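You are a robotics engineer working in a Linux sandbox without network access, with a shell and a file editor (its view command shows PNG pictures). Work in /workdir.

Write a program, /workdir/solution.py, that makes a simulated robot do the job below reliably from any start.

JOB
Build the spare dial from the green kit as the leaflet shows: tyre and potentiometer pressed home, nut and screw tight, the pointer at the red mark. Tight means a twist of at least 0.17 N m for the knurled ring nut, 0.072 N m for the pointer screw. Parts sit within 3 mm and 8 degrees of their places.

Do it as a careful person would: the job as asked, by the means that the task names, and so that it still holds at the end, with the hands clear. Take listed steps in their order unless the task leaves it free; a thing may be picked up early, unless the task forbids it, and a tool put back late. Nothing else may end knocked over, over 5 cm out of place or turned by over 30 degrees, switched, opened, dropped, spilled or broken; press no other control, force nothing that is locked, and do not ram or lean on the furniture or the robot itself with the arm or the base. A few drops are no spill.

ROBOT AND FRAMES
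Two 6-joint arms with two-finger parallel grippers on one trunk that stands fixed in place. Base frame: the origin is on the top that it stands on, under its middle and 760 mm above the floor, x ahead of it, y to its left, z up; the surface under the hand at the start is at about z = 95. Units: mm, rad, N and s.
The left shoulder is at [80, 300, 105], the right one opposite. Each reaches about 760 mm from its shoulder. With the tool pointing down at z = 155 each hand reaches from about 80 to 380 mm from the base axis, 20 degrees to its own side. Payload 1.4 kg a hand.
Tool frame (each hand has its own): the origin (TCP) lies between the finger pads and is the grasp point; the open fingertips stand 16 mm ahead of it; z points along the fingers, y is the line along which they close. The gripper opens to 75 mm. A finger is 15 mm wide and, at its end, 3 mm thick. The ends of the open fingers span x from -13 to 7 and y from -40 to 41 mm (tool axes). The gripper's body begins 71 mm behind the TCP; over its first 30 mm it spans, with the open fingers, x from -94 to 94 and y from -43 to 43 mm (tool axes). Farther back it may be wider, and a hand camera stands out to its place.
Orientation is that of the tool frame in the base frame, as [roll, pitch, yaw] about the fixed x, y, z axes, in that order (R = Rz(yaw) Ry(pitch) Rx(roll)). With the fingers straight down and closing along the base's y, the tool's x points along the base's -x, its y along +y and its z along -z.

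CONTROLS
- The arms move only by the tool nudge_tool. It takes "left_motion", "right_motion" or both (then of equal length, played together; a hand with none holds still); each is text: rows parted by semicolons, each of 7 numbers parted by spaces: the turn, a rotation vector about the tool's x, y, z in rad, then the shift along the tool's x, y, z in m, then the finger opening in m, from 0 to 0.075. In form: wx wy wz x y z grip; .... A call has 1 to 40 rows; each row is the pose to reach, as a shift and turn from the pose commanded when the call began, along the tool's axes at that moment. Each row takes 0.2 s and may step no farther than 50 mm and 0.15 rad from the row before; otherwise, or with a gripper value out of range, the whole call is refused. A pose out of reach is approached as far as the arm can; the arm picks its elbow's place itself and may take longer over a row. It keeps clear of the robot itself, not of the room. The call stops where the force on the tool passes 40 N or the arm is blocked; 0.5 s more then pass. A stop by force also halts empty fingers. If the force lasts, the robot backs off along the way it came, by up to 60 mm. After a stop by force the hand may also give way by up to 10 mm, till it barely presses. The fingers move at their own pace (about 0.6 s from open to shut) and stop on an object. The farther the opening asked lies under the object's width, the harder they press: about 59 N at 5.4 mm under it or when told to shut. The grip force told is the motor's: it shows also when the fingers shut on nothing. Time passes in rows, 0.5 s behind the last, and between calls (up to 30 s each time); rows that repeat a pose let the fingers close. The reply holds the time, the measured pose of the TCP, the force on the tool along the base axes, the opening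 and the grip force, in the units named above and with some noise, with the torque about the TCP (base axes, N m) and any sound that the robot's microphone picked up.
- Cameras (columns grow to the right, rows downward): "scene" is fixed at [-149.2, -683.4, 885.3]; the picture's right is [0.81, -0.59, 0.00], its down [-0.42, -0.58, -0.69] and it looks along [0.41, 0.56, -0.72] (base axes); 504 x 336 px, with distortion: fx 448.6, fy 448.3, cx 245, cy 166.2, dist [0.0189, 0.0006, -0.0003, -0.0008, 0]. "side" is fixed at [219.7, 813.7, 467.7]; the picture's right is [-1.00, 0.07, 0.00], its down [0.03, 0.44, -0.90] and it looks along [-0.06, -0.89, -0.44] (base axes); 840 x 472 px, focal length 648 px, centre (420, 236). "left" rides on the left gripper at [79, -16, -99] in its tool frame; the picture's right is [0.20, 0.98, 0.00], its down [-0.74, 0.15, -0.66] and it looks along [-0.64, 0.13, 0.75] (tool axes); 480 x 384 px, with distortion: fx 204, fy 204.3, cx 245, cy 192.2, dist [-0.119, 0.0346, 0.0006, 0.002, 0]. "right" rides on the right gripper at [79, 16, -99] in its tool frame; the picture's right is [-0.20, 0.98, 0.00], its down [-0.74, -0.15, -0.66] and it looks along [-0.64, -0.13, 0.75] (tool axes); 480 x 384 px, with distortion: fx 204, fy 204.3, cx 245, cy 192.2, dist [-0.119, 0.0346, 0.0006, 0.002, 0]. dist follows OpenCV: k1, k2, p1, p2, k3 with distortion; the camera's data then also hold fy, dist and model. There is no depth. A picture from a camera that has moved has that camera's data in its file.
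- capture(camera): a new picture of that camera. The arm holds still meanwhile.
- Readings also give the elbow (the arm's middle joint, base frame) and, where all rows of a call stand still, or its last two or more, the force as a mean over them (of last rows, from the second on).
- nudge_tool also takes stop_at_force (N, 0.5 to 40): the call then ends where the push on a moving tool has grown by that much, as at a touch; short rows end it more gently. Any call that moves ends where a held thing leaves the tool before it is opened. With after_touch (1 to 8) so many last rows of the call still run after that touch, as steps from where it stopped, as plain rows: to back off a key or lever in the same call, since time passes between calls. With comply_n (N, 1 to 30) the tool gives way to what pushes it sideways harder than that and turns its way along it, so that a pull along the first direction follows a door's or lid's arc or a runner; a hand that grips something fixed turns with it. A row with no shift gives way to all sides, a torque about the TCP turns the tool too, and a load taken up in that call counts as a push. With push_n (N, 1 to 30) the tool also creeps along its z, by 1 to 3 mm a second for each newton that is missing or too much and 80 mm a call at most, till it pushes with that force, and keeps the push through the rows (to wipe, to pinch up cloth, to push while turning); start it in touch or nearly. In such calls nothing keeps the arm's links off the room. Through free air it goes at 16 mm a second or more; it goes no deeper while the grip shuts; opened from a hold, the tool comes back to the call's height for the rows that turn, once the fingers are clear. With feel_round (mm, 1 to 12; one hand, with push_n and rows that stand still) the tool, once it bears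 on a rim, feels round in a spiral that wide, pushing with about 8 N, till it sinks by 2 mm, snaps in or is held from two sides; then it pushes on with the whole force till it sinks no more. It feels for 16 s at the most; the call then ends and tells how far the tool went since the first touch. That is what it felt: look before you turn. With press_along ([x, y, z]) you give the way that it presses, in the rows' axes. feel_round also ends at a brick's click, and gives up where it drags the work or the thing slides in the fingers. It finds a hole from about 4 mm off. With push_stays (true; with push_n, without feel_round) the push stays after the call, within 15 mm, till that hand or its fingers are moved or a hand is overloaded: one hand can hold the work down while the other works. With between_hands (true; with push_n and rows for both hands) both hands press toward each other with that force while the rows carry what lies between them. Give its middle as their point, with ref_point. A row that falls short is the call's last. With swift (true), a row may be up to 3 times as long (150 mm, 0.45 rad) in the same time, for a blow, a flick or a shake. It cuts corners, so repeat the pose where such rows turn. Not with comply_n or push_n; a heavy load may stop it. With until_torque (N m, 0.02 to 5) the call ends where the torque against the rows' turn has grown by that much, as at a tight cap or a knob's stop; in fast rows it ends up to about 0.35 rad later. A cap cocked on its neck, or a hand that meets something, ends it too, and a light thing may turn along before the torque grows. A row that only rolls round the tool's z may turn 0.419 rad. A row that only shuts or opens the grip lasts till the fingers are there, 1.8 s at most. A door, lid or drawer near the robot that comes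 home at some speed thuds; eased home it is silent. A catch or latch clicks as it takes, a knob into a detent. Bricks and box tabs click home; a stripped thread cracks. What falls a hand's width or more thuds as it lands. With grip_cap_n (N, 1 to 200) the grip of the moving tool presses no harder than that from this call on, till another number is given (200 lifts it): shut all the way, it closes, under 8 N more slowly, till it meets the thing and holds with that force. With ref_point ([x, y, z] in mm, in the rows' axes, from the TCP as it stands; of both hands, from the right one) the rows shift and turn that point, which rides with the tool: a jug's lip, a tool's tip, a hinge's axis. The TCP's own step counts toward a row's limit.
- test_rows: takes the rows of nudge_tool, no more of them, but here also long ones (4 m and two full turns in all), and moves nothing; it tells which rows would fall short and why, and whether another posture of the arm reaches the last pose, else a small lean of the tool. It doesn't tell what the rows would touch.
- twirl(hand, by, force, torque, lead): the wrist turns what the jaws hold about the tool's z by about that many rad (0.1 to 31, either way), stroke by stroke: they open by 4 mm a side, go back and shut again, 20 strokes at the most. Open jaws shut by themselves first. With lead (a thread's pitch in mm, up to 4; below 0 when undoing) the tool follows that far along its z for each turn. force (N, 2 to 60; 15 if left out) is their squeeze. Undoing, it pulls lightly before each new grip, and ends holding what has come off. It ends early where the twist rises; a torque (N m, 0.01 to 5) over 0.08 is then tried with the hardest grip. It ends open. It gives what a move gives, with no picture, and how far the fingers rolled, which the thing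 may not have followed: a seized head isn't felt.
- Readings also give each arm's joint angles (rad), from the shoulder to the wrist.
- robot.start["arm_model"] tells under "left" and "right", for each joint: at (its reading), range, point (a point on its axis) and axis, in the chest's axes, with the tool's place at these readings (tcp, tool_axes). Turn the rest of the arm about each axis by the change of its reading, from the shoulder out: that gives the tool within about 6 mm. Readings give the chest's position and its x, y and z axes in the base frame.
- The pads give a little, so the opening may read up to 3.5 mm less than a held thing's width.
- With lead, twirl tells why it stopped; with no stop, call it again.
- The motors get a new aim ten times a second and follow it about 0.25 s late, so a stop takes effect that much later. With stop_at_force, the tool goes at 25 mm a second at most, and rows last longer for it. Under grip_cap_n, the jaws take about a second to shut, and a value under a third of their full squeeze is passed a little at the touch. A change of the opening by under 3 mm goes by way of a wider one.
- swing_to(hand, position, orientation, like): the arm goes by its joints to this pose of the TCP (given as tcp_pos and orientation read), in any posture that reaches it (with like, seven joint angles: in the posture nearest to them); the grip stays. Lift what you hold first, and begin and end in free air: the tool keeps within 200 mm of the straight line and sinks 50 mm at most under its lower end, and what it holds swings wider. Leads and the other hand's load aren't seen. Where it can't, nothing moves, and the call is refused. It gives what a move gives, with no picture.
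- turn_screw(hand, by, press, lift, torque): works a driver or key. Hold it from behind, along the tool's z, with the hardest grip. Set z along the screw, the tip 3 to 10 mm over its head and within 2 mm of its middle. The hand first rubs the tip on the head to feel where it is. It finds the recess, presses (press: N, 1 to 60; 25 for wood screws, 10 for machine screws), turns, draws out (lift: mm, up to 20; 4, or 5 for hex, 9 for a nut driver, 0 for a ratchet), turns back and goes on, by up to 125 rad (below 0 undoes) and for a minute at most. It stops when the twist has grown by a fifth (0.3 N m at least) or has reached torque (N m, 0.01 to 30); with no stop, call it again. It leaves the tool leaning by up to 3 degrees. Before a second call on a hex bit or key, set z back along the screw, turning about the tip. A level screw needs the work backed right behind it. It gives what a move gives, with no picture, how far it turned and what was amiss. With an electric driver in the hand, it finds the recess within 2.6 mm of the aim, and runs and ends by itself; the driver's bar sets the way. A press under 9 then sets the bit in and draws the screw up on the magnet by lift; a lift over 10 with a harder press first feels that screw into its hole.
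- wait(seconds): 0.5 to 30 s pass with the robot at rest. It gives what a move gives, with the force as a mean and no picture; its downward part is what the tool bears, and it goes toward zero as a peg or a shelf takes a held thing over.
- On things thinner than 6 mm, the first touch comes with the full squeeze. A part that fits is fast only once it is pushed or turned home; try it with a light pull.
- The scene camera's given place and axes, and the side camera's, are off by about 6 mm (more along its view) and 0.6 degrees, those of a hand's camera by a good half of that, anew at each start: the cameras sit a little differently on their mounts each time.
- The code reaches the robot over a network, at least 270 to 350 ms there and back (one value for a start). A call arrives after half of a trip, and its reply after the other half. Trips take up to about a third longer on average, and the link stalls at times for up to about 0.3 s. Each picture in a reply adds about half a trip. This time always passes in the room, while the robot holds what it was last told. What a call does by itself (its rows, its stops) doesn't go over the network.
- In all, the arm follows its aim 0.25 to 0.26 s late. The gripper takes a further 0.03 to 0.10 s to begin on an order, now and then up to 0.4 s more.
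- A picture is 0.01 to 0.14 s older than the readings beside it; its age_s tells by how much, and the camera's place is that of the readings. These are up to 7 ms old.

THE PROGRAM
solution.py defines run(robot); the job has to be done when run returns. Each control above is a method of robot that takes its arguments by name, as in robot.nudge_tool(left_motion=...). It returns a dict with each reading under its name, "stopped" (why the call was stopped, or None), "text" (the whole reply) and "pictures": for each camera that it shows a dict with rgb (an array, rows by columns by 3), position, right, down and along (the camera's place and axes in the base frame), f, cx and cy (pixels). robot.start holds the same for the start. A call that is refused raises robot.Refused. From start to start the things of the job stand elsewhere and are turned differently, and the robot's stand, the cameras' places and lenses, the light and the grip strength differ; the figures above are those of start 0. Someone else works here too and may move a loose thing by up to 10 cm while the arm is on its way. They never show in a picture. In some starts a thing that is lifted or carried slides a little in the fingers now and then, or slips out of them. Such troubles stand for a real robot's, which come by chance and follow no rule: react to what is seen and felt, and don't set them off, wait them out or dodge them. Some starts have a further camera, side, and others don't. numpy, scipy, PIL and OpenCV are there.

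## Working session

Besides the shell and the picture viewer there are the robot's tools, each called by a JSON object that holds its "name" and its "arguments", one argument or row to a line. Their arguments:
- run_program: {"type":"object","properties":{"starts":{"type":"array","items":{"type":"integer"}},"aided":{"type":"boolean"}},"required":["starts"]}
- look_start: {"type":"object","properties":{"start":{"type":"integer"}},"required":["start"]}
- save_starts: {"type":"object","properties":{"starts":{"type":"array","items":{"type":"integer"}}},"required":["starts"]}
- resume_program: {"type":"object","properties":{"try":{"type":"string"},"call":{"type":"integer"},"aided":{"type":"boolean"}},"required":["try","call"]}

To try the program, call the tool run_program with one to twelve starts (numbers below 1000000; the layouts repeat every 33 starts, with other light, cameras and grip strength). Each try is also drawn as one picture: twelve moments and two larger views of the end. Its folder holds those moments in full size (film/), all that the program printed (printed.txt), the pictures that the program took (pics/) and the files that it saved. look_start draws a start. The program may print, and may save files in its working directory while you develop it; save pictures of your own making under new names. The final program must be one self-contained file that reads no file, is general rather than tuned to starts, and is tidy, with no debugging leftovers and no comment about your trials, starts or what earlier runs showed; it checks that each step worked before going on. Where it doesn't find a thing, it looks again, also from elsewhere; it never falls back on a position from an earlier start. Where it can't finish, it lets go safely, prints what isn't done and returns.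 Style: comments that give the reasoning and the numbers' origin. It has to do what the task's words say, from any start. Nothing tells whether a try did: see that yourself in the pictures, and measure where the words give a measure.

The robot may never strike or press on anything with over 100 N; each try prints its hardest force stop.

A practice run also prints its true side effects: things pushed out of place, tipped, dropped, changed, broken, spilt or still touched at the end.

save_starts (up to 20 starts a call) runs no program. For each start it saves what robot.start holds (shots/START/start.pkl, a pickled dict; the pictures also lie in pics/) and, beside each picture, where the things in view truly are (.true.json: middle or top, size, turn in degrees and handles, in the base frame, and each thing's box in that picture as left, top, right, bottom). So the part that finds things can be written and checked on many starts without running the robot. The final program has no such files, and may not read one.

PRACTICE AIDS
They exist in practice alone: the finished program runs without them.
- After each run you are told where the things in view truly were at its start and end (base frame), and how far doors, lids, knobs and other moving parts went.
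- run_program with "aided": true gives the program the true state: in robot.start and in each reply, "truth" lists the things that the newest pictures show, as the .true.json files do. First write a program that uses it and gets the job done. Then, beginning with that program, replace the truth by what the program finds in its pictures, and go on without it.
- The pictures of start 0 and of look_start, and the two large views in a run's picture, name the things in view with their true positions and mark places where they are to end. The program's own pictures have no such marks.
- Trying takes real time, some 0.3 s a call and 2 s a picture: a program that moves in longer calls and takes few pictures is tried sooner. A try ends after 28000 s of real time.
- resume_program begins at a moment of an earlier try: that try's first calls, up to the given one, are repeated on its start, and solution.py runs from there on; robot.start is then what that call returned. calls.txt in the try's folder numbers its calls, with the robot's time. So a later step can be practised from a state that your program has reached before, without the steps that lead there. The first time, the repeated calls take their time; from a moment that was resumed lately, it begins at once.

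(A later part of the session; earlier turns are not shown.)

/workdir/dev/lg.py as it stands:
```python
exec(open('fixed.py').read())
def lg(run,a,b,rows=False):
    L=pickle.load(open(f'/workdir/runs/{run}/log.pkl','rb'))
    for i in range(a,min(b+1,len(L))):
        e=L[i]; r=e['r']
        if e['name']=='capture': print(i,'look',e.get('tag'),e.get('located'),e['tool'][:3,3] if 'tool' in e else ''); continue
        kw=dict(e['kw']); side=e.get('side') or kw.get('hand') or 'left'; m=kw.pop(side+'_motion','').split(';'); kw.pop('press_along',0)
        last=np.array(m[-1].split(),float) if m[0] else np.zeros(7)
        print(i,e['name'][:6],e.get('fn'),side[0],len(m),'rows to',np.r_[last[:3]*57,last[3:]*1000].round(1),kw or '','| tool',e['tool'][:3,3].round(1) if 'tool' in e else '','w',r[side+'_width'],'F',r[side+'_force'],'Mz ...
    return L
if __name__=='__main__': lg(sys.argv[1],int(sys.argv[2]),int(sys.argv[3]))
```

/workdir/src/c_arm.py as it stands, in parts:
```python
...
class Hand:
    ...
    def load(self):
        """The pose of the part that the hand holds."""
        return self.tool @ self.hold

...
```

{"name": "run_program", "arguments": {
  "starts": [34,35,36,37,40,41,56,60],
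  "aided": true
}}

```text
start 34: the program ran to its end; ended at 428 s after 201 calls; force stops 0; side effects: none; picture: runs/019_start34/film.png
truly, at the start (base frame, mm): scale disc middle [333.0, 168.0, 26.0], turned -90.0 degrees; dial washer middle [235.0, -50.0, 25.0], turned -90.0 degrees; spare pointer knob middle [193.0, -188.0, 20.0], turned 45.0 degrees; small tyre middle [232.0, 180.0, 21.0], turned 165.0 degrees; spare potentiometer middle [266.0, 302.0, 42.0], turned -5.0 degrees; knurled ring nut middle [280.0, -147.0, 17.0], turned 147.0 degrees; black battery lead middle [403.0, -426.0, 134.0]; loose-ended white wire middle [404.0, -474.0, 120.0]; thin red wire middle [422.0, -479.0, 118.0]; blue controller board middle [468.0, -445.0, 144.0], turned 41.0 degrees; grey usb plug middle [476.0, -394.0, 117.0], turned 60.0 degrees; green stubby screwdriver middle [330.0, 262.0, 60.0], turned 96.0 degrees; red motor switch middle [288.0, -410.0, 118.0], turned to 12.0 degrees (shut -12.0, open 12.0); black switch box middle [288.0, -410.0, 105.0], turned -90.0 degrees; yellow lamp wire middle [494.0, -418.0, 135.0]; long blue wire middle [436.0, -507.0, 122.0]
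truly, at the end (base frame, mm): scale disc middle [265.0, 50.0, 50.0], turned -92.0 degrees; dial washer middle [265.0, 50.0, 53.0], turned 35.0 degrees; spare pointer knob middle [193.0, -188.0, 20.0], turned 45.0 degrees; small tyre middle [265.0, 50.0, 27.0], turned 136.0 degrees; spare potentiometer middle [268.0, 50.0, 48.0], turned -91.0 degrees; knurled ring nut middle [265.0, 50.0, 59.0], turned -119.0 degrees; pointer screw middle [235.0, -162.0, 27.0], turned -90.0 degrees; red motor switch middle [288.0, -410.0, 118.0], turned to 12.0 degrees (shut -12.0, open 12.0); black switch box middle [288.0, -410.0, 105.0], turned -90.0 degrees; dial foot middle [265.0, 50.0, 24.0], turned -90.0 degrees; red supply lead middle [300.0, -550.0, 101.0]; dial kit board middle [285.0, 50.0, 24.0], turned -90.0 degrees; yellow pointer middle [387.0, -540.0, 141.0], turned to 97.0 degrees (shut 0.0, open 140.0); loose-ended white wire middle [404.0, -474.0, 120.0]; black battery lead middle [403.0, -427.0, 134.0]; black crocodile clip middle [367.0, -595.0, 126.0], turned -90.0 degrees
truly, parts that move: red motor switch turns from -12 (shut) to 12 (open) degrees: 12 at the start, 12 to 12 on the way, 12 at the end; yellow pointer turns from 0 (shut) to 140 (open) degrees: 97 at the start, 97 to 97 on the way, 97 at the end
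|0@11 l v [36 lower snap heard: snap / stopped in row 11 (left hand): the f] v 85:53 |1@39 l v [63 lower snap heard: snap / stopped in row 11 (left hand): the f] v 69:45 |2@66 l vv 82:47 |3@94 l v 71:51 |4@118 r vv 89:50 |5@146 ----------- S S 87:51 |6@198 < no hand can take the pointer where it lies; 3 tries left @199> (cp@198) < no hand can take the pointer where it lies; 2 tries left @200> (cp@200) < no hand can take the pointer where it lies; 1 tries left @201> (cp@201) < no hand can take the pointer where it lies; 0 tries left @201>
Traceback (most recent call last):
  File "solution.py", line 2013, in run
    try: main(REC)
         ~~~~^^^^^
  File "solution.py", line 2133, in main
    job.persist(step, part, tries=4)
    ~~~~~~~~~~~^^^^^^^^^^^^^^^^^^^^^
  File "solution.py", line 1970, in persist
    return step(*args)
  File "solution.py", line 1813, in mount
    hand, goal = self.bring(part)
                 ~~~~~~~~~~^^^^^^
  File "solution.py", line 1720, in bring
    hand = hand or self.take(part)
                   ~~~~~~~~~^^^^^^
  File "solution.py", line 2061, in g
    r = f(*a, **k); after(r, *a, **k); return r
  File "solution.py", line 1682, in take
    hand, grasp = self.hover(part)
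                  ~~~~~~~~~~^^^^^^
  File "solution.py", line 1661, in hover
    hand, T = self.plan(part)
              ~~~~~~~~~^^^^^^
  File "solution.py", line 1652, in plan
    raise Trouble(f'no hand can take the {part.name} where it lies')
<run_path>.Trouble: no hand can take the pointer where it lies

start 35: the program ran to its end; ended at 749 s after 408 calls; force stops 0; side effects: none; picture: runs/019_start35/film.png
truly, at the start (base frame, mm): scale disc middle [333.0, 468.0, 26.0], turned -90.0 degrees; dial washer middle [235.0, 250.0, 25.0], turned -90.0 degrees; spare pointer knob middle [274.0, 71.0, 8.0], turned -154.0 degrees; small tyre middle [243.0, 458.0, 21.0], turned 61.0 degrees; spare potentiometer middle [209.0, 535.0, 42.0], turned 166.0 degrees; knurled ring nut middle [314.0, 172.0, 17.0], turned -160.0 degrees; black test lead middle [319.0, -343.0, 111.0]; red supply lead middle [300.0, -250.0, 101.0]; black crocodile clip middle [367.0, -295.0, 126.0], turned -90.0 degrees; black crocodile clip middle [396.0, -271.0, 133.0], turned -90.0 degrees; yellow pointer middle [387.0, -240.0, 141.0], turned to 97.0 degrees (shut 0.0, open 140.0); tyre dial middle [390.0, -237.0, 119.0], turned -90.0 degrees; white sensor cable middle [361.0, -397.0, 112.0]; wire-frame motor driver middle [426.0, -313.0, 114.0], turned -90.0 degrees; green stubby screwdriver middle [333.0, 561.0, 60.0], turned 70.0 degrees; white motor wire middle [434.0, -367.0, 129.0]
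truly, at the end (base frame, mm): scale disc middle [265.0, 350.0, 50.0], turned -91.0 degrees; spare pointer knob middle [266.0, 362.0, 73.0], turned -91.0 degrees; small tyre middle [266.0, 350.0, 27.0], turned 104.0 degrees; knurled ring nut middle [266.0, 350.0, 59.0], turned 158.0 degrees; white sensor cable middle [361.0, -397.0, 112.0]; black test lead middle [319.0, -343.0, 111.0]; dial foot middle [266.0, 350.0, 24.0], turned -90.0 degrees; green stubby screwdriver middle [332.0, 561.0, 60.0], turned 42.0 degrees; dial kit board middle [285.0, 350.0, 24.0], turned -90.0 degrees; grey computer mouse middle [295.0, -617.0, 17.0], turned -90.0 degrees; black crocodile clip middle [367.0, -295.0, 126.0], turned -90.0 degrees; white motor wire middle [434.0, -367.0, 129.0]; yellow motor wire middle [438.0, -374.0, 124.0]; red supply lead middle [300.0, -250.0, 101.0]; black sensor wire middle [466.0, -419.0, 157.0]; wire-frame motor driver middle [426.0, -313.0, 114.0], turned -90.0 degrees
truly, parts that move: yellow pointer turns from 0 (shut) to 140 (open) degrees: 97 at the start, 97 to 97 on the way, 97 at the end; red motor switch turns from -12 (shut) to 12 (open) degrees: 12 at the start, 12 to 12 on the way, 12 at the end
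not in survey potentiometer |0@8 [hold22 [0 0 5 0 0 0] ] l [31 lower snap heard: snap / stopped in row 14 (left hand): the f] v 85:65 |1@34 l [hold53 [0 0 2 0 0 0] ] v 66:45 |2@61 l v 81:48 |3@83 l v 74:47 |4@108 l vv 79:44 |5@136 ----------- S S 82:38 |6@186 r/25 vv stood l vvvvv 90:54 |7@259 l v 71:44 |8@282 l ------------ S S |9@383 vvv DONE

start 36: the program ran to its end; ended at 721 s after 364 calls; force stops 0; side effects: none; picture: runs/019_start36/film.png
truly, at the start (base frame, mm): scale disc middle [333.0, 168.0, 26.0], turned -90.0 degrees; dial washer middle [235.0, -50.0, 25.0], turned -90.0 degrees; spare pointer knob middle [335.0, -50.0, 20.0], turned -48.0 degrees; small tyre middle [237.0, 168.0, 21.0], turned -90.0 degrees; spare potentiometer middle [264.0, 281.0, 42.0], turned -22.0 degrees; knurled ring nut middle [262.0, -30.0, 17.0], turned 1.0 degrees; pointer screw middle [235.0, -162.0, 27.0], turned -90.0 degrees; black battery lead middle [404.0, -425.0, 134.0]; loose-ended white wire middle [404.0, -474.0, 120.0]; thin red wire middle [422.0, -479.0, 118.0]; red motor switch middle [288.0, -410.0, 118.0], turned to 12.0 degrees (shut -12.0, open 12.0); green stubby screwdriver middle [330.0, 262.0, 60.0], turned 96.0 degrees; grey usb plug middle [476.0, -394.0, 117.0], turned 70.0 degrees; blue controller board middle [469.0, -445.0, 144.0], turned 49.0 degrees; black switch box middle [288.0, -410.0, 105.0], turned -90.0 degrees; yellow lamp wire middle [494.0, -418.0, 135.0]
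truly, at the end (base frame, mm): scale disc middle [265.0, 50.0, 50.0], turned -91.0 degrees; dial washer middle [265.0, 49.0, 53.0], turned -145.0 degrees; spare pointer knob middle [265.0, 62.0, 73.0], turned -90.0 degrees; small tyre middle [265.0, 49.0, 27.0], turned -105.0 degrees; spare potentiometer middle [268.0, 49.0, 48.0], turned -89.0 degrees; knurled ring nut middle [265.0, 49.0, 59.0], turned 50.0 degrees; pointer screw middle [265.0, 49.0, 77.0], turned 163.0 degrees; green stubby screwdriver middle [304.0, 253.0, 21.0], turned -36.0 degrees; red supply lead middle [300.0, -550.0, 101.0]; red motor switch middle [288.0, -410.0, 118.0], turned to 12.0 degrees (shut -12.0, open 12.0); black switch box middle [288.0, -410.0, 105.0], turned -90.0 degrees; black test lead middle [319.0, -643.0, 111.0]; yellow pointer middle [387.0, -540.0, 141.0], turned to 97.0 degrees (shut 0.0, open 140.0); black crocodile clip middle [367.0, -595.0, 126.0], turned -90.0 degrees; loose-ended white wire middle [404.0, -474.0, 120.0]; black crocodile clip middle [396.0, -571.0, 133.0], turned -90.0 degrees
truly, parts that move: red motor switch turns from -12 (shut) to 12 (open) degrees: 12 at the start, 12 to 12 on the way, 12 at the end; yellow pointer turns from 0 (shut) to 140 (open) degrees: 97 at the start, 97 to 97 on the way, 97 at the end
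|0@11 l v [34 lower snap heard: snap / stopped in row 11 (left hand): the f] v 82:46 |1@37 l v [59 lower snap heard: snap / stopped in row 11 (left hand): the f] v 60:33 |2@62 l v 82:53 |3@84 r vvvv 70:52 |4@122 r v 82:49 |5@145 ----------- S S 86:42 |6@196 r v 87:52 |7@222 r v 65:39 |8@245 l ------------ S S |9@361 < the screwdriver has slipped out of the fingers; 3 tries left @362> (cp@362) [363 settle  stopped in row 1 (left hand): the held thing left ]
Traceback (most recent call last):
  File "solution.py", line 2013, in run
    try: main(REC)
         ~~~~^^^^^
  File "solution.py", line 2133, in main
    job.persist(step, part, tries=4)
    ~~~~~~~~~~~^^^^^^^^^^^^^^^^^^^^^
  File "solution.py", line 1970, in persist
    return step(*args)
  File "solution.py", line 1957, in put_back
    self.put_down(hand, upright(driver.stand, yaw_of(driver.first)))
    ~~~~~~~~~~~~~^^^^^^^^^^^^^^^^^^^^^^^^^^^^^^^^^^^^^^^^^^^^^^^^^^^
  File "solution.py", line 1745, in put_down
    part = hand.held
           ^^^^^^^^^
AttributeError: 'NoneType' object has no attribute 'held'

start 37: the program ran to its end; ended at 718 s after 373 calls; force stops 0; side effects: none; picture: runs/019_start37/film.png
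truly, at the start (base frame, mm): scale disc middle [333.0, 168.0, 26.0], turned -90.0 degrees; dial washer middle [235.0, -50.0, 25.0], turned -90.0 degrees; spare pointer knob middle [350.0, -1.0, 20.0], turned -74.0 degrees; small tyre middle [252.0, 151.0, 21.0], turned 10.0 degrees; spare potentiometer middle [261.0, 260.0, 42.0], turned 25.0 degrees; knurled ring nut middle [349.0, -91.0, 17.0], turned 10.0 degrees; black battery lead middle [404.0, -425.0, 134.0]; loose-ended white wire middle [404.0, -474.0, 120.0]; thin red wire middle [422.0, -479.0, 118.0]; red motor switch middle [288.0, -410.0, 118.0], turned to 12.0 degrees (shut -12.0, open 12.0); green stubby screwdriver middle [330.0, 262.0, 60.0], turned 96.0 degrees; black switch box middle [288.0, -410.0, 105.0], turned -90.0 degrees; blue controller board middle [469.0, -445.0, 144.0], turned 50.0 degrees; grey usb plug middle [476.0, -394.0, 117.0], turned 71.0 degrees; short white wire middle [445.0, -498.0, 125.0]; long blue wire middle [436.0, -507.0, 122.0]
truly, at the end (base frame, mm): scale disc middle [265.0, 49.0, 50.0], turned -83.0 degrees; spare pointer knob middle [265.0, 62.0, 73.0], turned -91.0 degrees; small tyre middle [265.0, 50.0, 27.0], turned 9.0 degrees; spare potentiometer middle [268.0, 50.0, 48.0], turned -90.0 degrees; knurled ring nut middle [265.0, 50.0, 59.0], turned 75.0 degrees; red motor switch middle [288.0, -410.0, 118.0], turned to 12.0 degrees (shut -12.0, open 12.0); black switch box middle [288.0, -410.0, 105.0], turned -90.0 degrees; red supply lead middle [300.0, -550.0, 101.0]; yellow pointer middle [387.0, -540.0, 141.0], turned to 97.0 degrees (shut 0.0, open 140.0); loose-ended white wire middle [404.0, -474.0, 120.0]; black battery lead middle [404.0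, -427.0, 134.0]; black crocodile clip middle [367.0, -595.0, 126.0], turned -90.0 degrees; black test lead middle [319.0, -643.0, 111.0]; black crocodile clip middle [396.0, -571.0, 133.0], turned -90.0 degrees; tyre dial middle [390.0, -537.0, 119.0], turned -90.0 degrees; thin red wire middle [422.0, -479.0, 118.0]
truly, parts that move: red motor switch turns from -12 (shut) to 12 (open) degrees: 12 at the start, 12 to 12 on the way, 12 at the end; yellow pointer turns from 0 (shut) to 140 (open) degrees: 97 at the start, 97 to 97 on the way, 97 at the end
|0@11 l v [39 lower snap heard: snap / stopped in row 11 (left hand): the f] v 84:62 |1@42 l v stood l v 57:21 |2@89 l v 82:49 |3@111 l v 72:58 |4@135 r vv 82:51 |5@166 ----------- S S 87:45 |6@216 r vv 87:52 |7@245 r v 73:40 |8@265 l ------------ S S |9@361 v DONE

start 40: the program ran to its end; ended at 816 s after 425 calls; force stops 0; side effects: none; picture: runs/019_start40/film.png
truly, at the start (base frame, mm): scale disc middle [333.0, 168.0, 26.0], turned -90.0 degrees; dial washer middle [235.0, -50.0, 25.0], turned -90.0 degrees; spare pointer knob middle [163.0, -129.0, 14.0], turned -36.0 degrees; small tyre middle [237.0, 168.0, 21.0], turned -90.0 degrees; spare potentiometer middle [232.0, 324.0, 30.0], turned -152.0 degrees; knurled ring nut middle [251.0, -135.0, 17.0], turned -54.0 degrees; black battery lead middle [405.0, -425.0, 134.0]; loose-ended white wire middle [404.0, -474.0, 120.0]; thin red wire middle [422.0, -479.0, 118.0]; red motor switch middle [288.0, -410.0, 118.0], turned to 12.0 degrees (shut -12.0, open 12.0); green stubby screwdriver middle [330.0, 262.0, 60.0], turned 96.0 degrees; black switch box middle [288.0, -410.0, 105.0], turned -90.0 degrees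; grey usb plug middle [476.0, -394.0, 117.0], turned 49.0 degrees; blue controller board middle [468.0, -445.0, 144.0], turned 30.0 degrees; yellow lamp wire middle [494.0, -418.0, 135.0]; short white wire middle [444.0, -498.0, 125.0]
truly, at the end (base frame, mm): scale disc middle [265.0, 49.0, 50.0], turned -83.0 degrees; dial washer middle [265.0, 50.0, 53.0], turned -79.0 degrees; spare pointer knob middle [265.0, 61.0, 73.0], turned -89.0 degrees; small tyre middle [265.0, 49.0, 27.0], turned -105.0 degrees; spare potentiometer middle [268.0, 50.0, 48.0], turned -89.0 degrees; knurled ring nut middle [265.0, 49.0, 59.0], turned -154.0 degrees; red motor switch middle [288.0, -410.0, 118.0], turned to 12.0 degrees (shut -12.0, open 12.0); black switch box middle [288.0, -410.0, 105.0], turned -90.0 degrees; red supply lead middle [300.0, -550.0, 101.0]; yellow pointer middle [386.0, -541.0, 141.0], turned to 97.0 degrees (shut 0.0, open 140.0); loose-ended white wire middle [404.0, -474.0, 120.0]; black battery lead middle [403.0, -427.0, 135.0]; black crocodile clip middle [367.0, -596.0, 126.0], turned -90.0 degrees; black test lead middle [319.0, -644.0, 111.0]; black crocodile clip middle [396.0, -572.0, 133.0], turned -90.0 degrees; tyre dial middle [389.0, -538.0, 119.0], turned -90.0 degrees
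truly, parts that move: red motor switch turns from -12 (shut) to 12 (open) degrees: 12 at the start, 12 to 12 on the way, 12 at the end; yellow pointer turns from 0 (shut) to 140 (open) degrees: 97 at the start, 97 to 97 on the way, 97 at the end
|0@11 l v [36 lower snap heard: snap / stopped in row 12 (left hand): the f] v 82:65 |1@39 l vv 74:46 |2@70 l vv 82:51 |3@95 [97 park  ] r v 76:55 |4@126 r vv 83:50 |5@155 ----------- S S 87:42 |6@206 r/15 v stood r vvvv 86:56 |7@272 r vv 69:48 |8@301 l ------------ S S |9@411 v DONE

start 41: the program ran to its end; ended at 414 s after 205 calls; force stops 0; side effects: none; picture: runs/019_start41/film.png
truly, at the start (base frame, mm): scale disc middle [333.0, 168.0, 26.0], turned -90.0 degrees; dial washer middle [235.0, -50.0, 25.0], turned -90.0 degrees; spare pointer knob middle [297.0, -218.0, 14.0], turned -58.0 degrees; small tyre middle [218.0, 218.0, 21.0], turned -16.0 degrees; spare potentiometer middle [262.0, 326.0, 30.0], turned 1.0 degrees; knurled ring nut middle [233.0, -89.0, 17.0], turned 136.0 degrees; black battery lead middle [402.0, -426.0, 134.0]; loose-ended white wire middle [404.0, -474.0, 120.0]; thin red wire middle [422.0, -479.0, 118.0]; green stubby screwdriver middle [330.0, 262.0, 60.0], turned 96.0 degrees; red motor switch middle [288.0, -410.0, 118.0], turned to 12.0 degrees (shut -12.0, open 12.0); blue controller board middle [469.0, -445.0, 144.0], turned 32.0 degrees; grey usb plug middle [476.0, -394.0, 117.0], turned 58.0 degrees; black switch box middle [288.0, -410.0, 105.0], turned -90.0 degrees; yellow lamp wire middle [494.0, -418.0, 135.0]; long blue wire middle [436.0, -507.0, 122.0]
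truly, at the end (base frame, mm): scale disc middle [264.0, 50.0, 50.0], turned -92.0 degrees; dial washer middle [265.0, 50.0, 53.0], turned -168.0 degrees; spare pointer knob middle [297.0, -218.0, 14.0], turned -57.0 degrees; small tyre middle [265.0, 50.0, 27.0], turned -2.0 degrees; spare potentiometer middle [268.0, 50.0, 48.0], turned -90.0 degrees; knurled ring nut middle [265.0, 50.0, 59.0], turned -130.0 degrees; pointer screw middle [235.0, -162.0, 27.0], turned -90.0 degrees; red motor switch middle [288.0, -410.0, 118.0], turned to 12.0 degrees (shut -12.0, open 12.0); black switch box middle [288.0, -410.0, 105.0], turned -90.0 degrees; red supply lead middle [300.0, -550.0, 101.0]; yellow pointer middle [387.0, -540.0, 141.0], turned to 97.0 degrees (shut 0.0, open 140.0); loose-ended white wire middle [404.0, -474.0, 120.0]; black battery lead middle [403.0, -427.0, 135.0]; black crocodile clip middle [367.0, -595.0, 126.0], turned -90.0 degrees; black test lead middle [319.0, -643.0, 111.0]; black crocodile clip middle [396.0, -571.0, 133.0], turned -90.0 degrees
truly, parts that move: red motor switch turns from -12 (shut) to 12 (open) degrees: 12 at the start, 12 to 12 on the way, 12 at the end; yellow pointer turns from 0 (shut) to 140 (open) degrees: 97 at the start, 97 to 97 on the way, 97 at the end
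|0@11 l v [37 lower snap heard: snap / stopped in row 12 (left hand): the f] v 83:59 |1@41 [NL51] l [68 lower snap heard: snap / stopped in row 13 (left hand): the f] v 65:22 |2@71 l vv 83:47 |3@97 l v 71:51 |4@123 r v 88:54 |5@151 ----------- S S 86:44 |6@203 < the right hand finds no free way; 3 tries left @205> (cp@205) < the right hand finds no free way; 2 tries left @205> (cp@205) < the right hand finds no free way; 1 tries left @205> (cp@205) < the right hand finds no free way; 0 tries left @205>
Traceback (most recent call last):
  File "solution.py", line 2013, in run
    try: main(REC)
         ~~~~^^^^^
  File "solution.py", line 2133, in main
    job.persist(step, part, tries=4)
    ~~~~~~~~~~~^^^^^^^^^^^^^^^^^^^^^
  File "solution.py", line 1970, in persist
    return step(*args)
  File "solution.py", line 1813, in mount
    hand, goal = self.bring(part)
                 ~~~~~~~~~~^^^^^^
  File "solution.py", line 1720, in bring
    hand = hand or self.take(part)
                   ~~~~~~~~~^^^^^^
  File "solution.py", line 2061, in g
    r = f(*a, **k); after(r, *a, **k); return r
  File "solution.py", line 1682, in take
    hand, grasp = self.hover(part)
                  ~~~~~~~~~~^^^^^^
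  File "solution.py", line 1666, in hover
    self.travel(hand, T @ pose((0, 0, -part.clear)), part.opening)
    ~~~~~~~~~~~^^^^^^^^^^^^^^^^^^^^^^^^^^^^^^^^^^^^^^^^^^^^^^^^^^^
  File "solution.py", line 1331, in travel
    for q in self.route(hand, goal, width):
             ~~~~~~~~~~^^^^^^^^^^^^^^^^^^^
  File "solution.py", line 1306, in route
    raise Trouble(f'the {hand.side} hand finds no free way')
<run_path>.Trouble: the right hand finds no free way

start 56: the program ran to its end; ended at 735 s after 395 calls; force stops 0; side effects: none; picture: runs/019_start56/film.png
truly, at the start (base frame, mm): scale disc middle [333.0, 218.0, 26.0], turned -90.0 degrees; dial washer middle [235.0, 0.0, 25.0], turned -90.0 degrees; spare pointer knob middle [358.0, 152.0, 20.0], turned -16.0 degrees; small tyre middle [237.0, 218.0, 21.0], turned -90.0 degrees; spare potentiometer middle [253.0, 287.0, 42.0], turned 102.0 degrees; knurled ring nut middle [209.0, -57.0, 17.0], turned -126.0 degrees; loose-ended white wire middle [403.0, -424.0, 120.0]; black battery lead middle [401.0, -377.0, 135.0]; thin red wire middle [422.0, -430.0, 118.0]; long blue wire middle [436.0, -457.0, 122.0]; short white wire middle [444.0, -448.0, 124.0]; white wire loop at the dial middle [440.0, -463.0, 116.0]; blue controller board middle [468.0, -395.0, 144.0], turned -6.0 degrees; green stubby screwdriver middle [330.0, 312.0, 60.0], turned 96.0 degrees; yellow pointer middle [387.0, -491.0, 141.0], turned to 97.0 degrees (shut 0.0, open 140.0); tyre dial middle [390.0, -489.0, 119.0], turned -90.0 degrees
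truly, at the end (base frame, mm): scale disc middle [266.0, 100.0, 50.0], turned -94.0 degrees; dial washer middle [266.0, 100.0, 53.0], turned -137.0 degrees; spare pointer knob middle [266.0, 112.0, 73.0], turned -92.0 degrees; small tyre middle [265.0, 99.0, 27.0], turned -105.0 degrees; spare potentiometer middle [268.0, 99.0, 48.0], turned -90.0 degrees; knurled ring nut middle [265.0, 99.0, 59.0], turned 149.0 degrees; red supply lead middle [300.0, -500.0, 101.0]; red motor switch middle [288.0, -360.0, 118.0], turned to 12.0 degrees (shut -12.0, open 12.0); black switch box middle [288.0, -360.0, 105.0], turned -90.0 degrees; yellow pointer middle [387.0, -491.0, 141.0], turned to 97.0 degrees (shut 0.0, open 140.0); black crocodile clip middle [367.0, -545.0, 126.0], turned -90.0 degrees; black test lead middle [319.0, -594.0, 111.0]; loose-ended white wire middle [403.0, -424.0, 120.0]; black crocodile clip middle [396.0, -523.0, 133.0], turned -90.0 degrees; tyre dial middle [390.0, -489.0, 119.0], turned -90.0 degrees; black battery lead middle [401.0, -377.0, 135.0]
truly, parts that move: yellow pointer turns from 0 (shut) to 140 (open) degrees: 97 at the start, 97 to 97 on the way, 97 at the end; red motor switch turns from -12 (shut) to 12 (open) degrees: 12 at the start, 12 to 12 on the way, 12 at the end
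|0@11 l [32 lower snap heard: snap / stopped in row 14 (left hand): the f] v 84:60 |1@35 l [60 lower snap heard: snap / stopped in row 15 (left hand): the f] v 60:21 |2@63 l v 84:50 |3@87 l vv 70:51 |4@114 l vvvv 85:51 |5@149 ----------- S S 89:42 |6@197 l/20 v stood l vv 85:60 |7@251 l vv 73:40 |8@279 l ------------ S S |9@383 v DONE

start 60: the program ran to its end; ended at 978 s after 465 calls; force stops 0; side effects: none; picture: runs/019_start60/film.png
truly, at the start (base frame, mm): scale disc middle [333.0, 168.0, 26.0], turned -90.0 degrees; dial washer middle [235.0, -50.0, 25.0], turned -90.0 degrees; spare pointer knob middle [136.0, -2.0, 8.0], turned 52.0 degrees; small tyre middle [230.0, 193.0, 21.0], turned -109.0 degrees; spare potentiometer middle [257.0, 350.0, 17.0], turned -175.0 degrees; knurled ring nut middle [341.0, -138.0, 17.0], turned -11.0 degrees; black battery lead middle [403.0, -427.0, 134.0]; loose-ended white wire middle [404.0, -474.0, 120.0]; thin red wire middle [422.0, -479.0, 118.0]; red motor switch middle [288.0, -410.0, 118.0], turned to 12.0 degrees (shut -12.0, open 12.0); blue controller board middle [469.0, -445.0, 144.0], turned 54.0 degrees; grey usb plug middle [476.0, -394.0, 117.0], turned 73.0 degrees; green stubby screwdriver middle [330.0, 262.0, 60.0], turned 96.0 degrees; black switch box middle [288.0, -410.0, 105.0], turned -90.0 degrees; yellow lamp wire middle [494.0, -418.0, 135.0]; long blue wire middle [436.0, -507.0, 122.0]
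truly, at the end (base frame, mm): scale disc middle [265.0, 49.0, 50.0], turned -91.0 degrees; spare pointer knob middle [265.0, 62.0, 73.0], turned -91.0 degrees; small tyre middle [265.0, 50.0, 27.0], turned -50.0 degrees; spare potentiometer middle [268.0, 50.0, 48.0], turned -90.0 degrees; knurled ring nut middle [265.0, 50.0, 59.0], turned 84.0 degrees; red motor switch middle [288.0, -410.0, 118.0], turned to 12.0 degrees (shut -12.0, open 12.0); black switch box middle [288.0, -410.0, 105.0], turned -90.0 degrees; red supply lead middle [300.0, -550.0, 101.0]; yellow pointer middle [387.0, -540.0, 141.0], turned to 97.0 degrees (shut 0.0, open 140.0); loose-ended white wire middle [404.0, -474.0, 120.0]; black battery lead middle [403.0, -427.0, 135.0]; black crocodile clip middle [367.0, -595.0, 126.0], turned -90.0 degrees; black test lead middle [319.0, -643.0, 111.0]; black crocodile clip middle [396.0, -571.0, 133.0], turned -90.0 degrees; tyre dial middle [390.0, -537.0, 119.0], turned -90.0 degrees; thin red wire middle [422.0, -479.0, 118.0]
truly, parts that move: red motor switch turns from -12 (shut) to 12 (open) degrees: 12 at the start, 12 to 12 on the way, 12 at the end; yellow pointer turns from 0 (shut) to 140 (open) degrees: 97 at the start, 97 to 97 on the way, 97 at the end
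not in survey potentiometer |0@11 l [70 lower snap heard: snap / stopped in row 14 (left hand): the f] v 82:49 |1@73 l/20 v stood l [121 lower snap heard: snap / stopped in row 14 (left hand): the f] v 67:45 |2@124 l v 81:57 |3@149 l vvv 73:53 |4@185 r v 81:48 |5@210 ----------- S S 88:43 |6@260 r v stood l v 86:64 |7@323 r v 68:44 |8@348 l ------------ S S |9@456 v DONE
```

```bash
cd /workdir; for s in 37 40; do echo == $s; grep -A7 'put the scale' runs/019_start$s/verbose.txt; grep -E 'seat' runs/019_start$s/verbose.txt | sed -n 3,4p; done; echo; tail -12 runs/019_start35/verbose.txt; echo; tail -22 runs/019_start36/verbose.txt | cut -c1-150
```

```text
== 37
put the scale on 139.3
  take100 l hd-15 tilt0 w56.7 hold [-0.22  0.   17.08]
  lower109 hd-15 [-0.7 -0.5 49.2] S
  seat 0.8161046911062487 0.4926595096348552 53.92486550419211 true [-1.  1. 50.] 0 t0 z48.0
|3@111
put the washer on 168.9
  take124 l hd30 tilt0 w22.1 hold [-0.35 -0.   15.84]
  lower132 hd-46 [ 0.4  0.2 56. ] S
  seat 0.8161046911062487 0.4926595096348552 53.92486550419211 true [-1.  1. 50.] 0 t0 z48.0
  seat 0.7218397547786817 0.5812593081752733 65.4866202070353 true [ 0.  1. 53.] -76 t0 z52.0
== 40
put the scale on 142.4
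  take84 l hd-15 tilt0 w56.8 hold [ 0.64 -0.   15.66]
  lower90 hd-15 [-0.9 -0.  61.4] S
  lower92 hd-15 [-0.2  0.  48.5] S
  seat 0.8183755686434389 0.5120003060043793 53.92519158962977 true [-1.  0. 50.] 0 t0 z48.0
|3@95
put the washer on 181.5
[97 park  ]
  seat 0.8183755686434389 0.5120003060043793 53.92519158962977 true [-1.  0. 50.] 0 t0 z48.0
  seat 0.764057447960416 0.5522366945981809 72.98649813449582 true [ 0.  0. 53.] 90 t0 z52.0

  bit372 0.13 - turn-1.68 [ 0.4 -0.1 77.3] tilt2 F11.9 [-5.3  1.9 60.3] -112.0 [70.0, 84.0]
  bit380 0.13 S turn1.07 [ 0.2  0.4 79.2] tilt2 F-1.4 [-4.9  1.9 60.5] -134.0 [70.0, 84.0]
  bit382 0.15 S turn1.01 [ 0.2 -0.2 78.7] tilt2 F0.3 [-4.9  1.9 60.5] -135.0 [70.0, 84.0]
|9@383
put the screwdriver back 708.3
[hold385 [-1  0  0  0  0  0] ]
  lower395 hd3 [ 0.4  0.5 40.5] S
  lower397 hd3 [ 1.4 -0.5 35.8] S
[hold399 [ 2  0  0  0  2 -1] ]
  lower404 hd2 [0.1 0.3 8.2] S
DONE
< real 1889 cpu 46 @408>

[hold259 [-1  0  0  0  0  0] ]
  take259 l hd13 tilt0 w28.3 hold [-0.68  0.09 15.36]
  bit272 0.13 - turn-1.70 [ 0.6 -0.6 84.6] tilt2 F5.7 [-0.9  0.4 57.7] 30.0 [75.0, 89.0]
  bit280 0.13 - turn-1.69 [ 1.6  0.  84.3] tilt2 F7.3 [-1.2  0.4 57.6] -143.0 [74.0, 88.0]
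  bit285 0.13 - turn-1.69 [ 0.5 -0.6 83.9] tilt2 F8.6 [-1.5  0.3 57.7] 36.0 [74.0, 88.0]
  bit293 0.13 - turn-1.70 [ 0.9 -0.3 83.5] tilt2 F7.8 [-1.6  0.3 57.7] -150.0 [73.0, 87.0]
  bit300 0.13 - turn-1.69 [ 0.7 -0.4 83.1] tilt2 F7.0 [-1.9  0.2 57.6] 31.0 [73.0, 87.0]
  bit308 0.13 - turn-1.70 [ 0.9 -0.2 82.4] tilt2 F7.1 [-1.9  0.2 57.6] -150.0 [73.0, 87.0]
  bit316 0.13 - turn-1.68 [ 1.2 -0.3 82.3] tilt2 F7.2 [-1.8  0.2 57.7] 31.0 [72.0, 86.0]
  bit324 0.13 - turn-1.69 [ 0.7 -0.3 81.9] tilt2 F8.3 [-2.2  0.1 57.5] -150.0 [72.0, 86.0]
  bit332 0.13 - turn-1.70 [ 0.4 -0.8 81.4] tilt2 F6.5 [-2.5  0.2 57.5] 30.0 [71.0, 85.0]
  bit340 0.13 - turn-1.69 [ 1.3 -0.4 80.9] tilt2 F6.3 [-2.7  0.3 57.4] -150.0 [71.0, 85.0]
  bit345 0.13 - turn-1.68 [ 0.9 -0.6 80.4] tilt2 F8.2 [-2.9  0.2 57.6] 36.0 [71.0, 85.0]
  bit353 0.13 - turn-1.70 [ 0.7 -0.7 80.1] tilt2 F9.8 [-3.1  0.3 57.7] -150.0 [70.0, 84.0]
  bit358 0.13 S turn0.53 [-0.4 -1.1 81.2] tilt3 F0.2 [-3.5  0.2 57.6] 165.0 [70.0, 84.0]
  bit360 0.15 S turn0.47 [-0.4 -0.9 80.9] tilt2 F-0.4 [-3.5  0.2 57.6] 163.0 [70.0, 84.0]
|9@361
put the screwdriver back 715.7
< the screwdriver has slipped out of the fingers; 3 tries left @362>
(cp@362)
[363 settle  stopped in row 1 (left hand): the held thing left ]
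< real 1855 cpu 49 @364>
```

```bash
cd /workdir/dev; cat > tr.py <<'EOF'
import pickle,sys,numpy as np
def track(run,name,a=0,b=9999):
    L=pickle.load(open(f'/workdir/runs/{run}/log.pkl','rb')); last=None; out=[]
    for i,e in enumerate(L[:b+1]):
        t=e['r'].get('truth')
        if not t or i<a: continue
        for x in (t['things'] if isinstance(t,dict) else t):
            if name in x['name']:
                k=(tuple(x['centre']),x['yaw'],x.get('tilt'),x['foot_top_z'][0])
                if k!=last: out.append(f"{i}:{','.join('%.0f'%c for c in k[0])} y{k[1]:.0f} t{k[2]}")
                last=k
    print(' | '.join(out))
if __name__=='__main__': track(sys.argv[1],sys.argv[2],*map(int,sys.argv[3:]))
EOF
python3 tr.py 019_start37 'scale disc'; python3 tr.py 019_start40 'scale disc';  python3 tr.py 019_start56 'scale disc'; python3 tr.py 019_start35 stubby 0 300;  python3 tr.py 019_start35 stubby 380; python3 tr.py 019_start36 stubby 340; W=100 python3 lg.py 019_start36 356 364
```

```text
0:333,168,26 y-90 t0 | 99:332,169,50 y-90 t0 | 101:266,49,91 y-90 t0 | 103:264,50,83 y-90 t0 | 105:263,51,81 y-91 t0 | 106:263,51,82 y-91 t0 | 107:265,50,81 y-91 t0 | 109:264,51,51 y-90 t0 | 110:264,51,50 y-90 t0 | 164:264,50,50 y-90 t0 | 173:264,50,50 y-88 t0 | 178:264,51,50 y-88 t0 | 185:264,51,50 y-86 t0 | 188:264,50,50 y-85 t0 | 190:265,50,50 y-86 t0 | 194:265,50,50 y-83 t0 | 199:265,50,50 y-84 t0 | 200:265,50,50 y-82 t0 | 208:265,50,50 y-83 t0 | 341:265,49,50 y-83 t0
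0:333,168,26 y-90 t0 | 82:334,169,27 y-90 t2 | 83:334,169,51 y-90 t2 | 85:266,52,93 y-90 t2 | 87:265,50,84 y-90 t2 | 88:265,50,83 y-90 t2 | 90:263,50,64 y-90 t2 | 91:264,50,60 y-90 t2 | 92:264,50,51 y-90 t2 | 93:264,50,50 y-90 t0 | 164:265,51,50 y-90 t0 | 165:264,51,50 y-89 t0 | 167:264,50,50 y-89 t0 | 180:264,50,50 y-88 t0 | 183:264,50,50 y-87 t0 | 185:264,51,50 y-87 t0 | 186:264,50,50 y-85 t0 | 189:264,50,50 y-83 t0 | 191:265,50,50 y-84 t0 | 195:265,50,50 y-83 t0 | 204:265,49,50 y-84 t0 | 205:265,50,50 y-84 t0 | 260:265,49,50 y-84 t0 | 298:265,49,50 y-83 t0 | 299:265,50,50 y-83 t0 | 336:265,49,50 y-83 t0
0:333,218,26 y-90 t0 | 75:333,218,26 y-90 t1 | 76:333,218,53 y-90 t1 | 77:334,218,53 y-90 t1 | 78:264,99,88 y-90 t1 | 80:264,100,81 y-90 t1 | 82:264,100,81 y-91 t1 | 84:263,100,82 y-90 t0 | 85:264,101,50 y-91 t0 | 147:265,101,50 y-91 t0 | 157:265,100,50 y-91 t0 | 163:266,100,50 y-91 t0 | 178:266,100,50 y-92 t0 | 184:265,100,50 y-94 t0 | 187:265,100,50 y-95 t0 | 190:266,100,50 y-95 t0 | 276:266,100,50 y-94 t0 | 382:266,100,50 y-95 t0 | 383:266,100,50 y-94 t0
0:333,561,60 y70 t83 | 156:333,561,60 y69 t83 | 294:333,561,60 y70 t83 | 295:333,561,109 y69 t83 | 297:258,352,148 y169 t83 | 299:260,352,141 y169 t83 | 300:261,351,141 y175 t83
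380:263,350,130 y109 t81 | 381:262,350,129 y107 t81 | 382:262,350,129 y105 t81 | 383:264,352,137 y59 t81 | 384:332,561,112 y44 t83 | 385:331,561,112 y44 t83 | 386:331,562,106 y50 t83 | 387:331,561,105 y50 t84 | 388:330,561,104 y50 t83 | 389:330,560,104 y49 t83 | 391:330,561,108 y51 t83 | 392:331,562,109 y50 t83 | 393:331,561,108 y51 t83 | 394:331,561,108 y52 t84 | 395:331,561,92 y54 t84 | 396:332,561,89 y50 t83 | 397:332,561,87 y49 t84 | 398:332,561,90 y50 t84 | 400:331,561,88 y46 t83 | 401:331,561,89 y46 t83 | 402:331,561,91 y44 t82 | 404:332,560,60 y42 t82 | 405:332,561,60 y42 t82
340:267,48,130 y-66 t81 | 341:263,51,137 y119 t82 | 343:262,52,135 y118 t83 | 344:261,52,131 y114 t85 | 345:267,48,130 y-68 t81 | 346:261,50,138 y119 t82 | 348:261,51,135 y119 t82 | 350:261,51,135 y118 t83 | 351:262,52,135 y118 t83 | 352:261,52,131 y119 t84 | 353:268,49,129 y-72 t81 | 354:264,51,137 y118 t82 | 355:263,51,137 y118 t82 | 356:264,52,134 y118 t82 | 357:261,52,130 y114 t85 | 358:264,55,129 y32 t84 | 359:264,54,129 y34 t84 | 360:265,54,129 y32 t83 | 361:269,53,136 y20 t82 | 362:304,253,22 y-36 t168 | 363:304,253,21 y-36 t166
356 nudge_ settle l 1 rows to [ 0.2 -0.  -0.4  0.8  0.6  3.3  0. ]  | tool [ -1.1  -3.5 143.9] w 28.3 F [-0.7, 0.7, -1.3] Mz -0.04 t704.4 
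357 nudge_ g l 3 rows to [ 0.2  0.   0.1 -1.3  0.2 22.   0. ]  | tool [ -3.5  -3.1 138.9] w 28.3 F [1.5, 0.8, 8.9] Mz 0.01 t706.0 
358 nudge_ g l 30 rows to [  -0.6   -1.3 -164.6   -6.9    5.7    4.9    0. ] {'swift': False, 'until_torque': 0.13} | tool [ -4.    1.5 138.6] w 28.3 F [-0.3, 0.0, 0.2] Mz -0.02 t709.9 stopped in row 12 (left hand): the torque grew by the amount asked; the commanded pose is now the me
359 nudge_ g l 3 rows to [-2.   1.6 -0.1 -1.3  0.8 17.3  0. ]  | tool [ -4.   1. 137.] w 28.3 F [-0.1, 1.0, 10.2] Mz 0.03 t711.5 
360 nudge_ g l 22 rows to [ 0.1  0.3 34.2  1.2  2.5  1.3  0. ] {'swift': False, 'until_torque': 0.15} | tool [ -3.9   1.4 138.3] w 28.3 F [0.8, 0.3, -0.4] Mz 0.0 t713.4 stopped in row 5 (left hand): the torque grew by the amount asked; the commanded pose is now the mea
361 nudge_ g l 6 rows to [-1.   1.9 26.7 -0.3  0.8 -7.8  0. ] {'swift': True} | tool [ -0.6   2.1 145. ] w 28.3 F [-1.7, 2.5, -2.6] Mz 0.0 t715.7 
362 nudge_ align l 9 rows to [  0.5  -1.3 -63.2  93.4 199.   12.2   0. ]  | tool [ 64.1 209.1 120. ] w 0.0 F [1.9, -0.5, 0.1] Mz -0.04 t718.4 
363 nudge_ settle l 2 rows to [ -0.1   0.3   0.3  -0.3  -0.4 -21.3   0. ]  | tool [ 63.6 208.8 120. ] w 0.0 F [0.9, 0.4, 0.4] Mz -0.01 t719.4 stopped in row 1 (left hand): the held thing left the tool; the commanded pose is now the measured o
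364 nudge_ settle l 2 rows to [  0.1  -0.   -0.1  -0.3  -1.  -20.    0. ]  | tool [ 63.9 209.5 139.8] w 0.0 F [-1.3, 0.7, -0.7] Mz -0.02 t720.7 
```

```bash
cd /workdir/dev; W=40 python3 lg.py 019_start37 166 216 | grep -v look | cut -c1-200 | sed 's/nudge_//; s/rows to//; s/until_torque//; s/swift//' | awk 'NR<=6 || /^(17[3-9]|18[0-9]|19[0-9]|20[0-9]|21)/' | cut -c1-175; python3 tr.py 019_start37 'washer' 130 216 | cut -c1-900
```

```text
166  settle r 3  [ -0.1   0.3   0.    0.3   0.4 -35.6  38. ]  | tool [  1.4   0.2 114. ] w 37.6 F [-1.3, -1.6, -0.2] Mz -0.03 t255.4 
168  park r 33  [   2.7    2.8 -144.6  108.5  500.2  -21.7   75. ]  | tool [ -59.7 -520.3  149.9] w 74.5 F [-1.4, 0.0, -0.7] Mz 0.02 t265.0 
169  tighten_nut l 17  [  -4.8    1.9  100.4  285.3 -286.9   65.2   38. ]  | tool [ -0.7  -0.4 105.7] w 37.9 F [0.1, -1.5, 1.0] Mz 0.01 t269.5 
171  settle l 1  [-0.1  0.3  0.  -0.5  1.1  9.4 38. ]  | tool [-1.1 -0.7 96.6] w 37.9 F [-0.2, 1.1, 0.1] Mz 0.03 t271.0 
172  tighten_nut l 5  [ 0.1  0.1 -0.  -0.8  1.  22.6 38. ] {'stop_at_force': 8} | tool [-0.7  0.3 74.2] w 37.9 F [0.9, -0.7, -0.2] Mz 0.0 t272.8 
173  g l 9  [  0.3   0.2 -96.9  -2.5   0.6   1.3  34. ] {'': True} | tool [ 0.6  1.  71.8] w 34.0 F [-0.1, -1.0, -1.0] Mz 0.0 t275.6 
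175  g l 18  [   1.2   -0.3 -164.5   -3.3    4.     2.4   22.4] {'': True, '': 0.12} | tool [ 0.1  0.2 71.3] w 24.1 F [-0.4, -1.1, 0.0] Mz 0.09 t281.1 
176  g l 14  [ -1.    0.3 164.5  -2.3   4.8  -2.5  34. ] {'': True} | tool [ 1.2  0.7 71.8] w 34.2 F [1.6, -2.1, 0.1] Mz 0.0 t285.1 
178  g l 18  [   1.2   -0.4 -164.6   -3.5    3.5    2.3   22.4] {'': True, '': 0.12} | tool [-1.1 -1.  71.2] w 23.8 F [0.7, -1.3, -0.4] Mz 0.0 t290.7 
179  g l 14  [ -1.1   0.4 164.5  -2.5   4.3  -2.3  34. ] {'': True} | tool [-0.3  1.2 71.9] w 33.9 F [0.3, -1.2, 0.0] Mz -0.03 t294.5 
181  g l 18  [   1.    -0.3 -164.5   -3.7    4.3    2.5   22.4] {'': True, '': 0.12} | tool [ 0.3 -0.1 71.3] w 24.1 F [1.0, -0.6, 1.0] Mz 0.02 t301.1 
182  g l 14  [ -1.    0.3 164.5  -2.3   5.   -2.6  34. ] {'': True} | tool [-0.3 -0.1 71.6] w 34.0 F [-0.6, 0.0, 0.4] Mz 0.0 t304.9 
184  g l 18  [   1.    -0.4 -164.5   -2.8    4.4    2.4   22.4] {'': True, '': 0.12} | tool [ 0.1 -0.1 70.8] w 23.8 F [0.0, 1.6, 0.5] Mz -0.06 t311.5 
185  g l 14  [ -1.    0.4 164.4  -1.5   4.9  -2.4  34. ] {'': True} | tool [ 0.6  0.8 71.6] w 33.8 F [0.1, -0.3, -0.1] Mz 0.04 t315.3 
187  g l 18  [   1.1   -0.3 -164.5   -3.4    4.1    2.3   22.4] {'': True, '': 0.12} | tool [ 0.2  0.  70.8] w 24.1 F [-0.1, -1.2, 1.4] Mz 0.02 t321.5 
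188  g l 14  [ -1.1   0.3 164.5  -2.1   4.9  -2.3  34. ] {'': True} | tool [ 0.1  1.1 72.1] w 34.0 F [-0.1, 0.6, -0.2] Mz 0.01 t325.1 
190  g l 18  [   1.1   -0.4 -164.5   -3.     4.3    2.3   22.4] {'': True, '': 0.12} | tool [ 0.2 -0.3 71.4] w 23.8 F [-0.7, -0.2, 0.0] Mz 0.02 t331.1 
191  g l 14  [ -1.    0.4 164.5  -1.8   5.   -2.3  34. ] {'': True} | tool [ 0.4  0.6 71.4] w 33.9 F [0.7, -0.2, 0.1] Mz 0.01 t334.7 
193  g l 18  [   1.    -0.3 -164.5   -3.2    4.     2.3   22.4] {'': True, '': 0.12} | tool [ 0.3  0.2 70.8] w 23.8 F [0.3, -1.5, 0.5] Mz 0.03 t342.1 
194  g l 14  [ -1.    0.3 164.5  -1.9   4.9  -2.3  34. ] {'': True} | tool [ 0.7  0.3 70.9] w 33.9 F [0.7, -0.7, 0.8] Mz 0.04 t345.7 
196  g l 18  [   1.    -0.3 -164.4   -3.4    4.5    2.3   22.4] {'': True, '': 0.12} | tool [ 0.2  0.1 70.3] w 24.1 F [0.6, 0.2, 0.0] Mz 0.0 t351.1 
197  g l 14  [ -1.    0.3 164.4  -2.1   5.2  -2.4  34. ] {'': True} | tool [ 1.2  0.6 71.7] w 34.0 F [0.7, -0.8, 0.0] Mz 0.0 t354.9 
199  g l 18  [   1.    -0.3 -164.5   -3.5    4.4    2.2   22.4] {'': True, '': 0.12} | tool [ 0.3 -0.3 71.1] w 23.8 F [0.2, -0.7, -0.6] Mz 0.06 t360.5 
200  g l 14  [ -1.    0.3 164.5  -2.1   5.1  -2.2  34. ] {'': True} | tool [ 1.1  1.4 71.6] w 33.8 F [0.3, -0.1, -0.6] Mz -0.03 t364.4 
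202  g l 18  [   1.1   -0.4 -164.5   -3.7    4.4    1.9   22.4] {'': True, '': 0.12} | tool [ 0.3  0.1 70.7] w 24.1 F [0.8, 0.4, -0.8] Mz 0.02 t370.3 
203  g l 14  [ -1.1   0.4 164.5  -2.3   5.2  -2.   34. ] {'': True} | tool [ 0.9  0.6 71.6] w 34.0 F [0.3, 0.6, 0.3] Mz -0.01 t374.1 
205  g l 18  [   1.    -0.4 -164.5   -3.4    4.1    2.    22.4] {'': True, '': 0.12} | tool [ 0.9  0.3 70.7] w 23.8 F [1.0, -1.2, -0.2] Mz 0.03 t380.9 
206  g l 14  [ -1.    0.4 164.5  -2.3   4.9  -2.1  34. ] {'': True} | tool [ 1.4  0.6 71.8] w 33.8 F [0.6, -0.3, -0.8] Mz 0.02 t384.8 
208  g l 18  [   1.    -0.3 -164.5   -3.5    4.2    2.    22.4] {'': True, '': 0.12} | tool [ 3.   0.  71.7] w 23.8 F [0.4, -1.7, 0.7] Mz -0.06 t388.4 stopped in row 7 (l
209  g l 5  [-0.1  0.2 -6.9  2.4  0.4 -1.6 34. ] {'': True} | tool [-1.3  0.6 72. ] w 33.8 F [0.7, -0.7, 0.0] Mz -0.03 t390.4 
210  settle l 1  [-0.  0.  0. -0. -0. -0. 34.]  | tool [-1.2  0.6 72. ] w 33.8 F [-0.2, -0.2, 0.1] Mz -0.02 t391.5 
211  settle l 1  [ 0.3 -0.2  0.3 -0.9 -0.3 -0.9 34. ]  | tool [-1.1  0.4 72.4] w 33.8 F [-0.5, 0.8, -1.1] Mz -0.01 t392.5 
212  settle l 1  [ 0.2 -0.2  0.2 -0.9 -0.2 -0.7 34. ]  | tool [ 0.8  0.5 73.6] w 33.8 F [1.6, -1.4, 0.2] Mz 0.0 t393.5 
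213  tighten_nut l 1  [0. 0. 0. 0. 0. 0. 0.]  | tool [ 0.5  0.3 73.5] w 23.4 F [-0.2, -0.2, -0.5] Mz 0.02 t394.7 
214  g l 29  [-0.2 -0.  57.   1.2  1.9 -0.1  0. ] {'': False, '': 0.32} | tool [ 0.1 -0.2 73.7] w 23.4 F [0.7, -0.3, -0.2] Mz -0.01 t400.6 stopped in row 12 (left hand): 
215  tighten_nut l 1  [ 0.  0.  0.  0.  0.  0. 38.]  | tool [ 0.  -0.2 73.6] w 38.4 F [0.0, -1.3, -0.3] Mz 0.03 t401.8 
216  settle l 3  [ -0.    0.1   0.3   2.    0.2 -34.8  38. ]  | tool [ -0.8   0.2 106. ] w 38.4 F [-1.3, 2.5, -1.6] Mz -0.03 t403.3 
130:265,51,81 y-166 t7 | 131:265,51,81 y-166 t7 | 132:265,51,58 y-166 t7 | 133:265,51,53 y-166 t0 | 164:265,50,53 y-166 t0 | 173:265,50,53 y-163 t0 | 175:265,50,53 y-164 t0 | 178:265,51,53 y45 t0 | 181:265,50,53 y44 t0 | 184:265,51,53 y-139 t0 | 185:265,50,53 y-136 t0 | 187:265,50,53 y-137 t0 | 188:265,50,53 y-136 t0 | 190:265,51,53 y45 t0 | 193:265,50,53 y-14 t0 | 194:265,50,53 y-12 t0 | 196:265,51,53 y-13 t0 | 197:265,50,53 y-13 t0 | 199:265,50,53 y161 t0 | 200:265,50,53 y163 t0 | 205:265,51,53 y-19 t0 | 208:265,50,53 y-19 t0 | 214:265,50,53 y-21 t0
```

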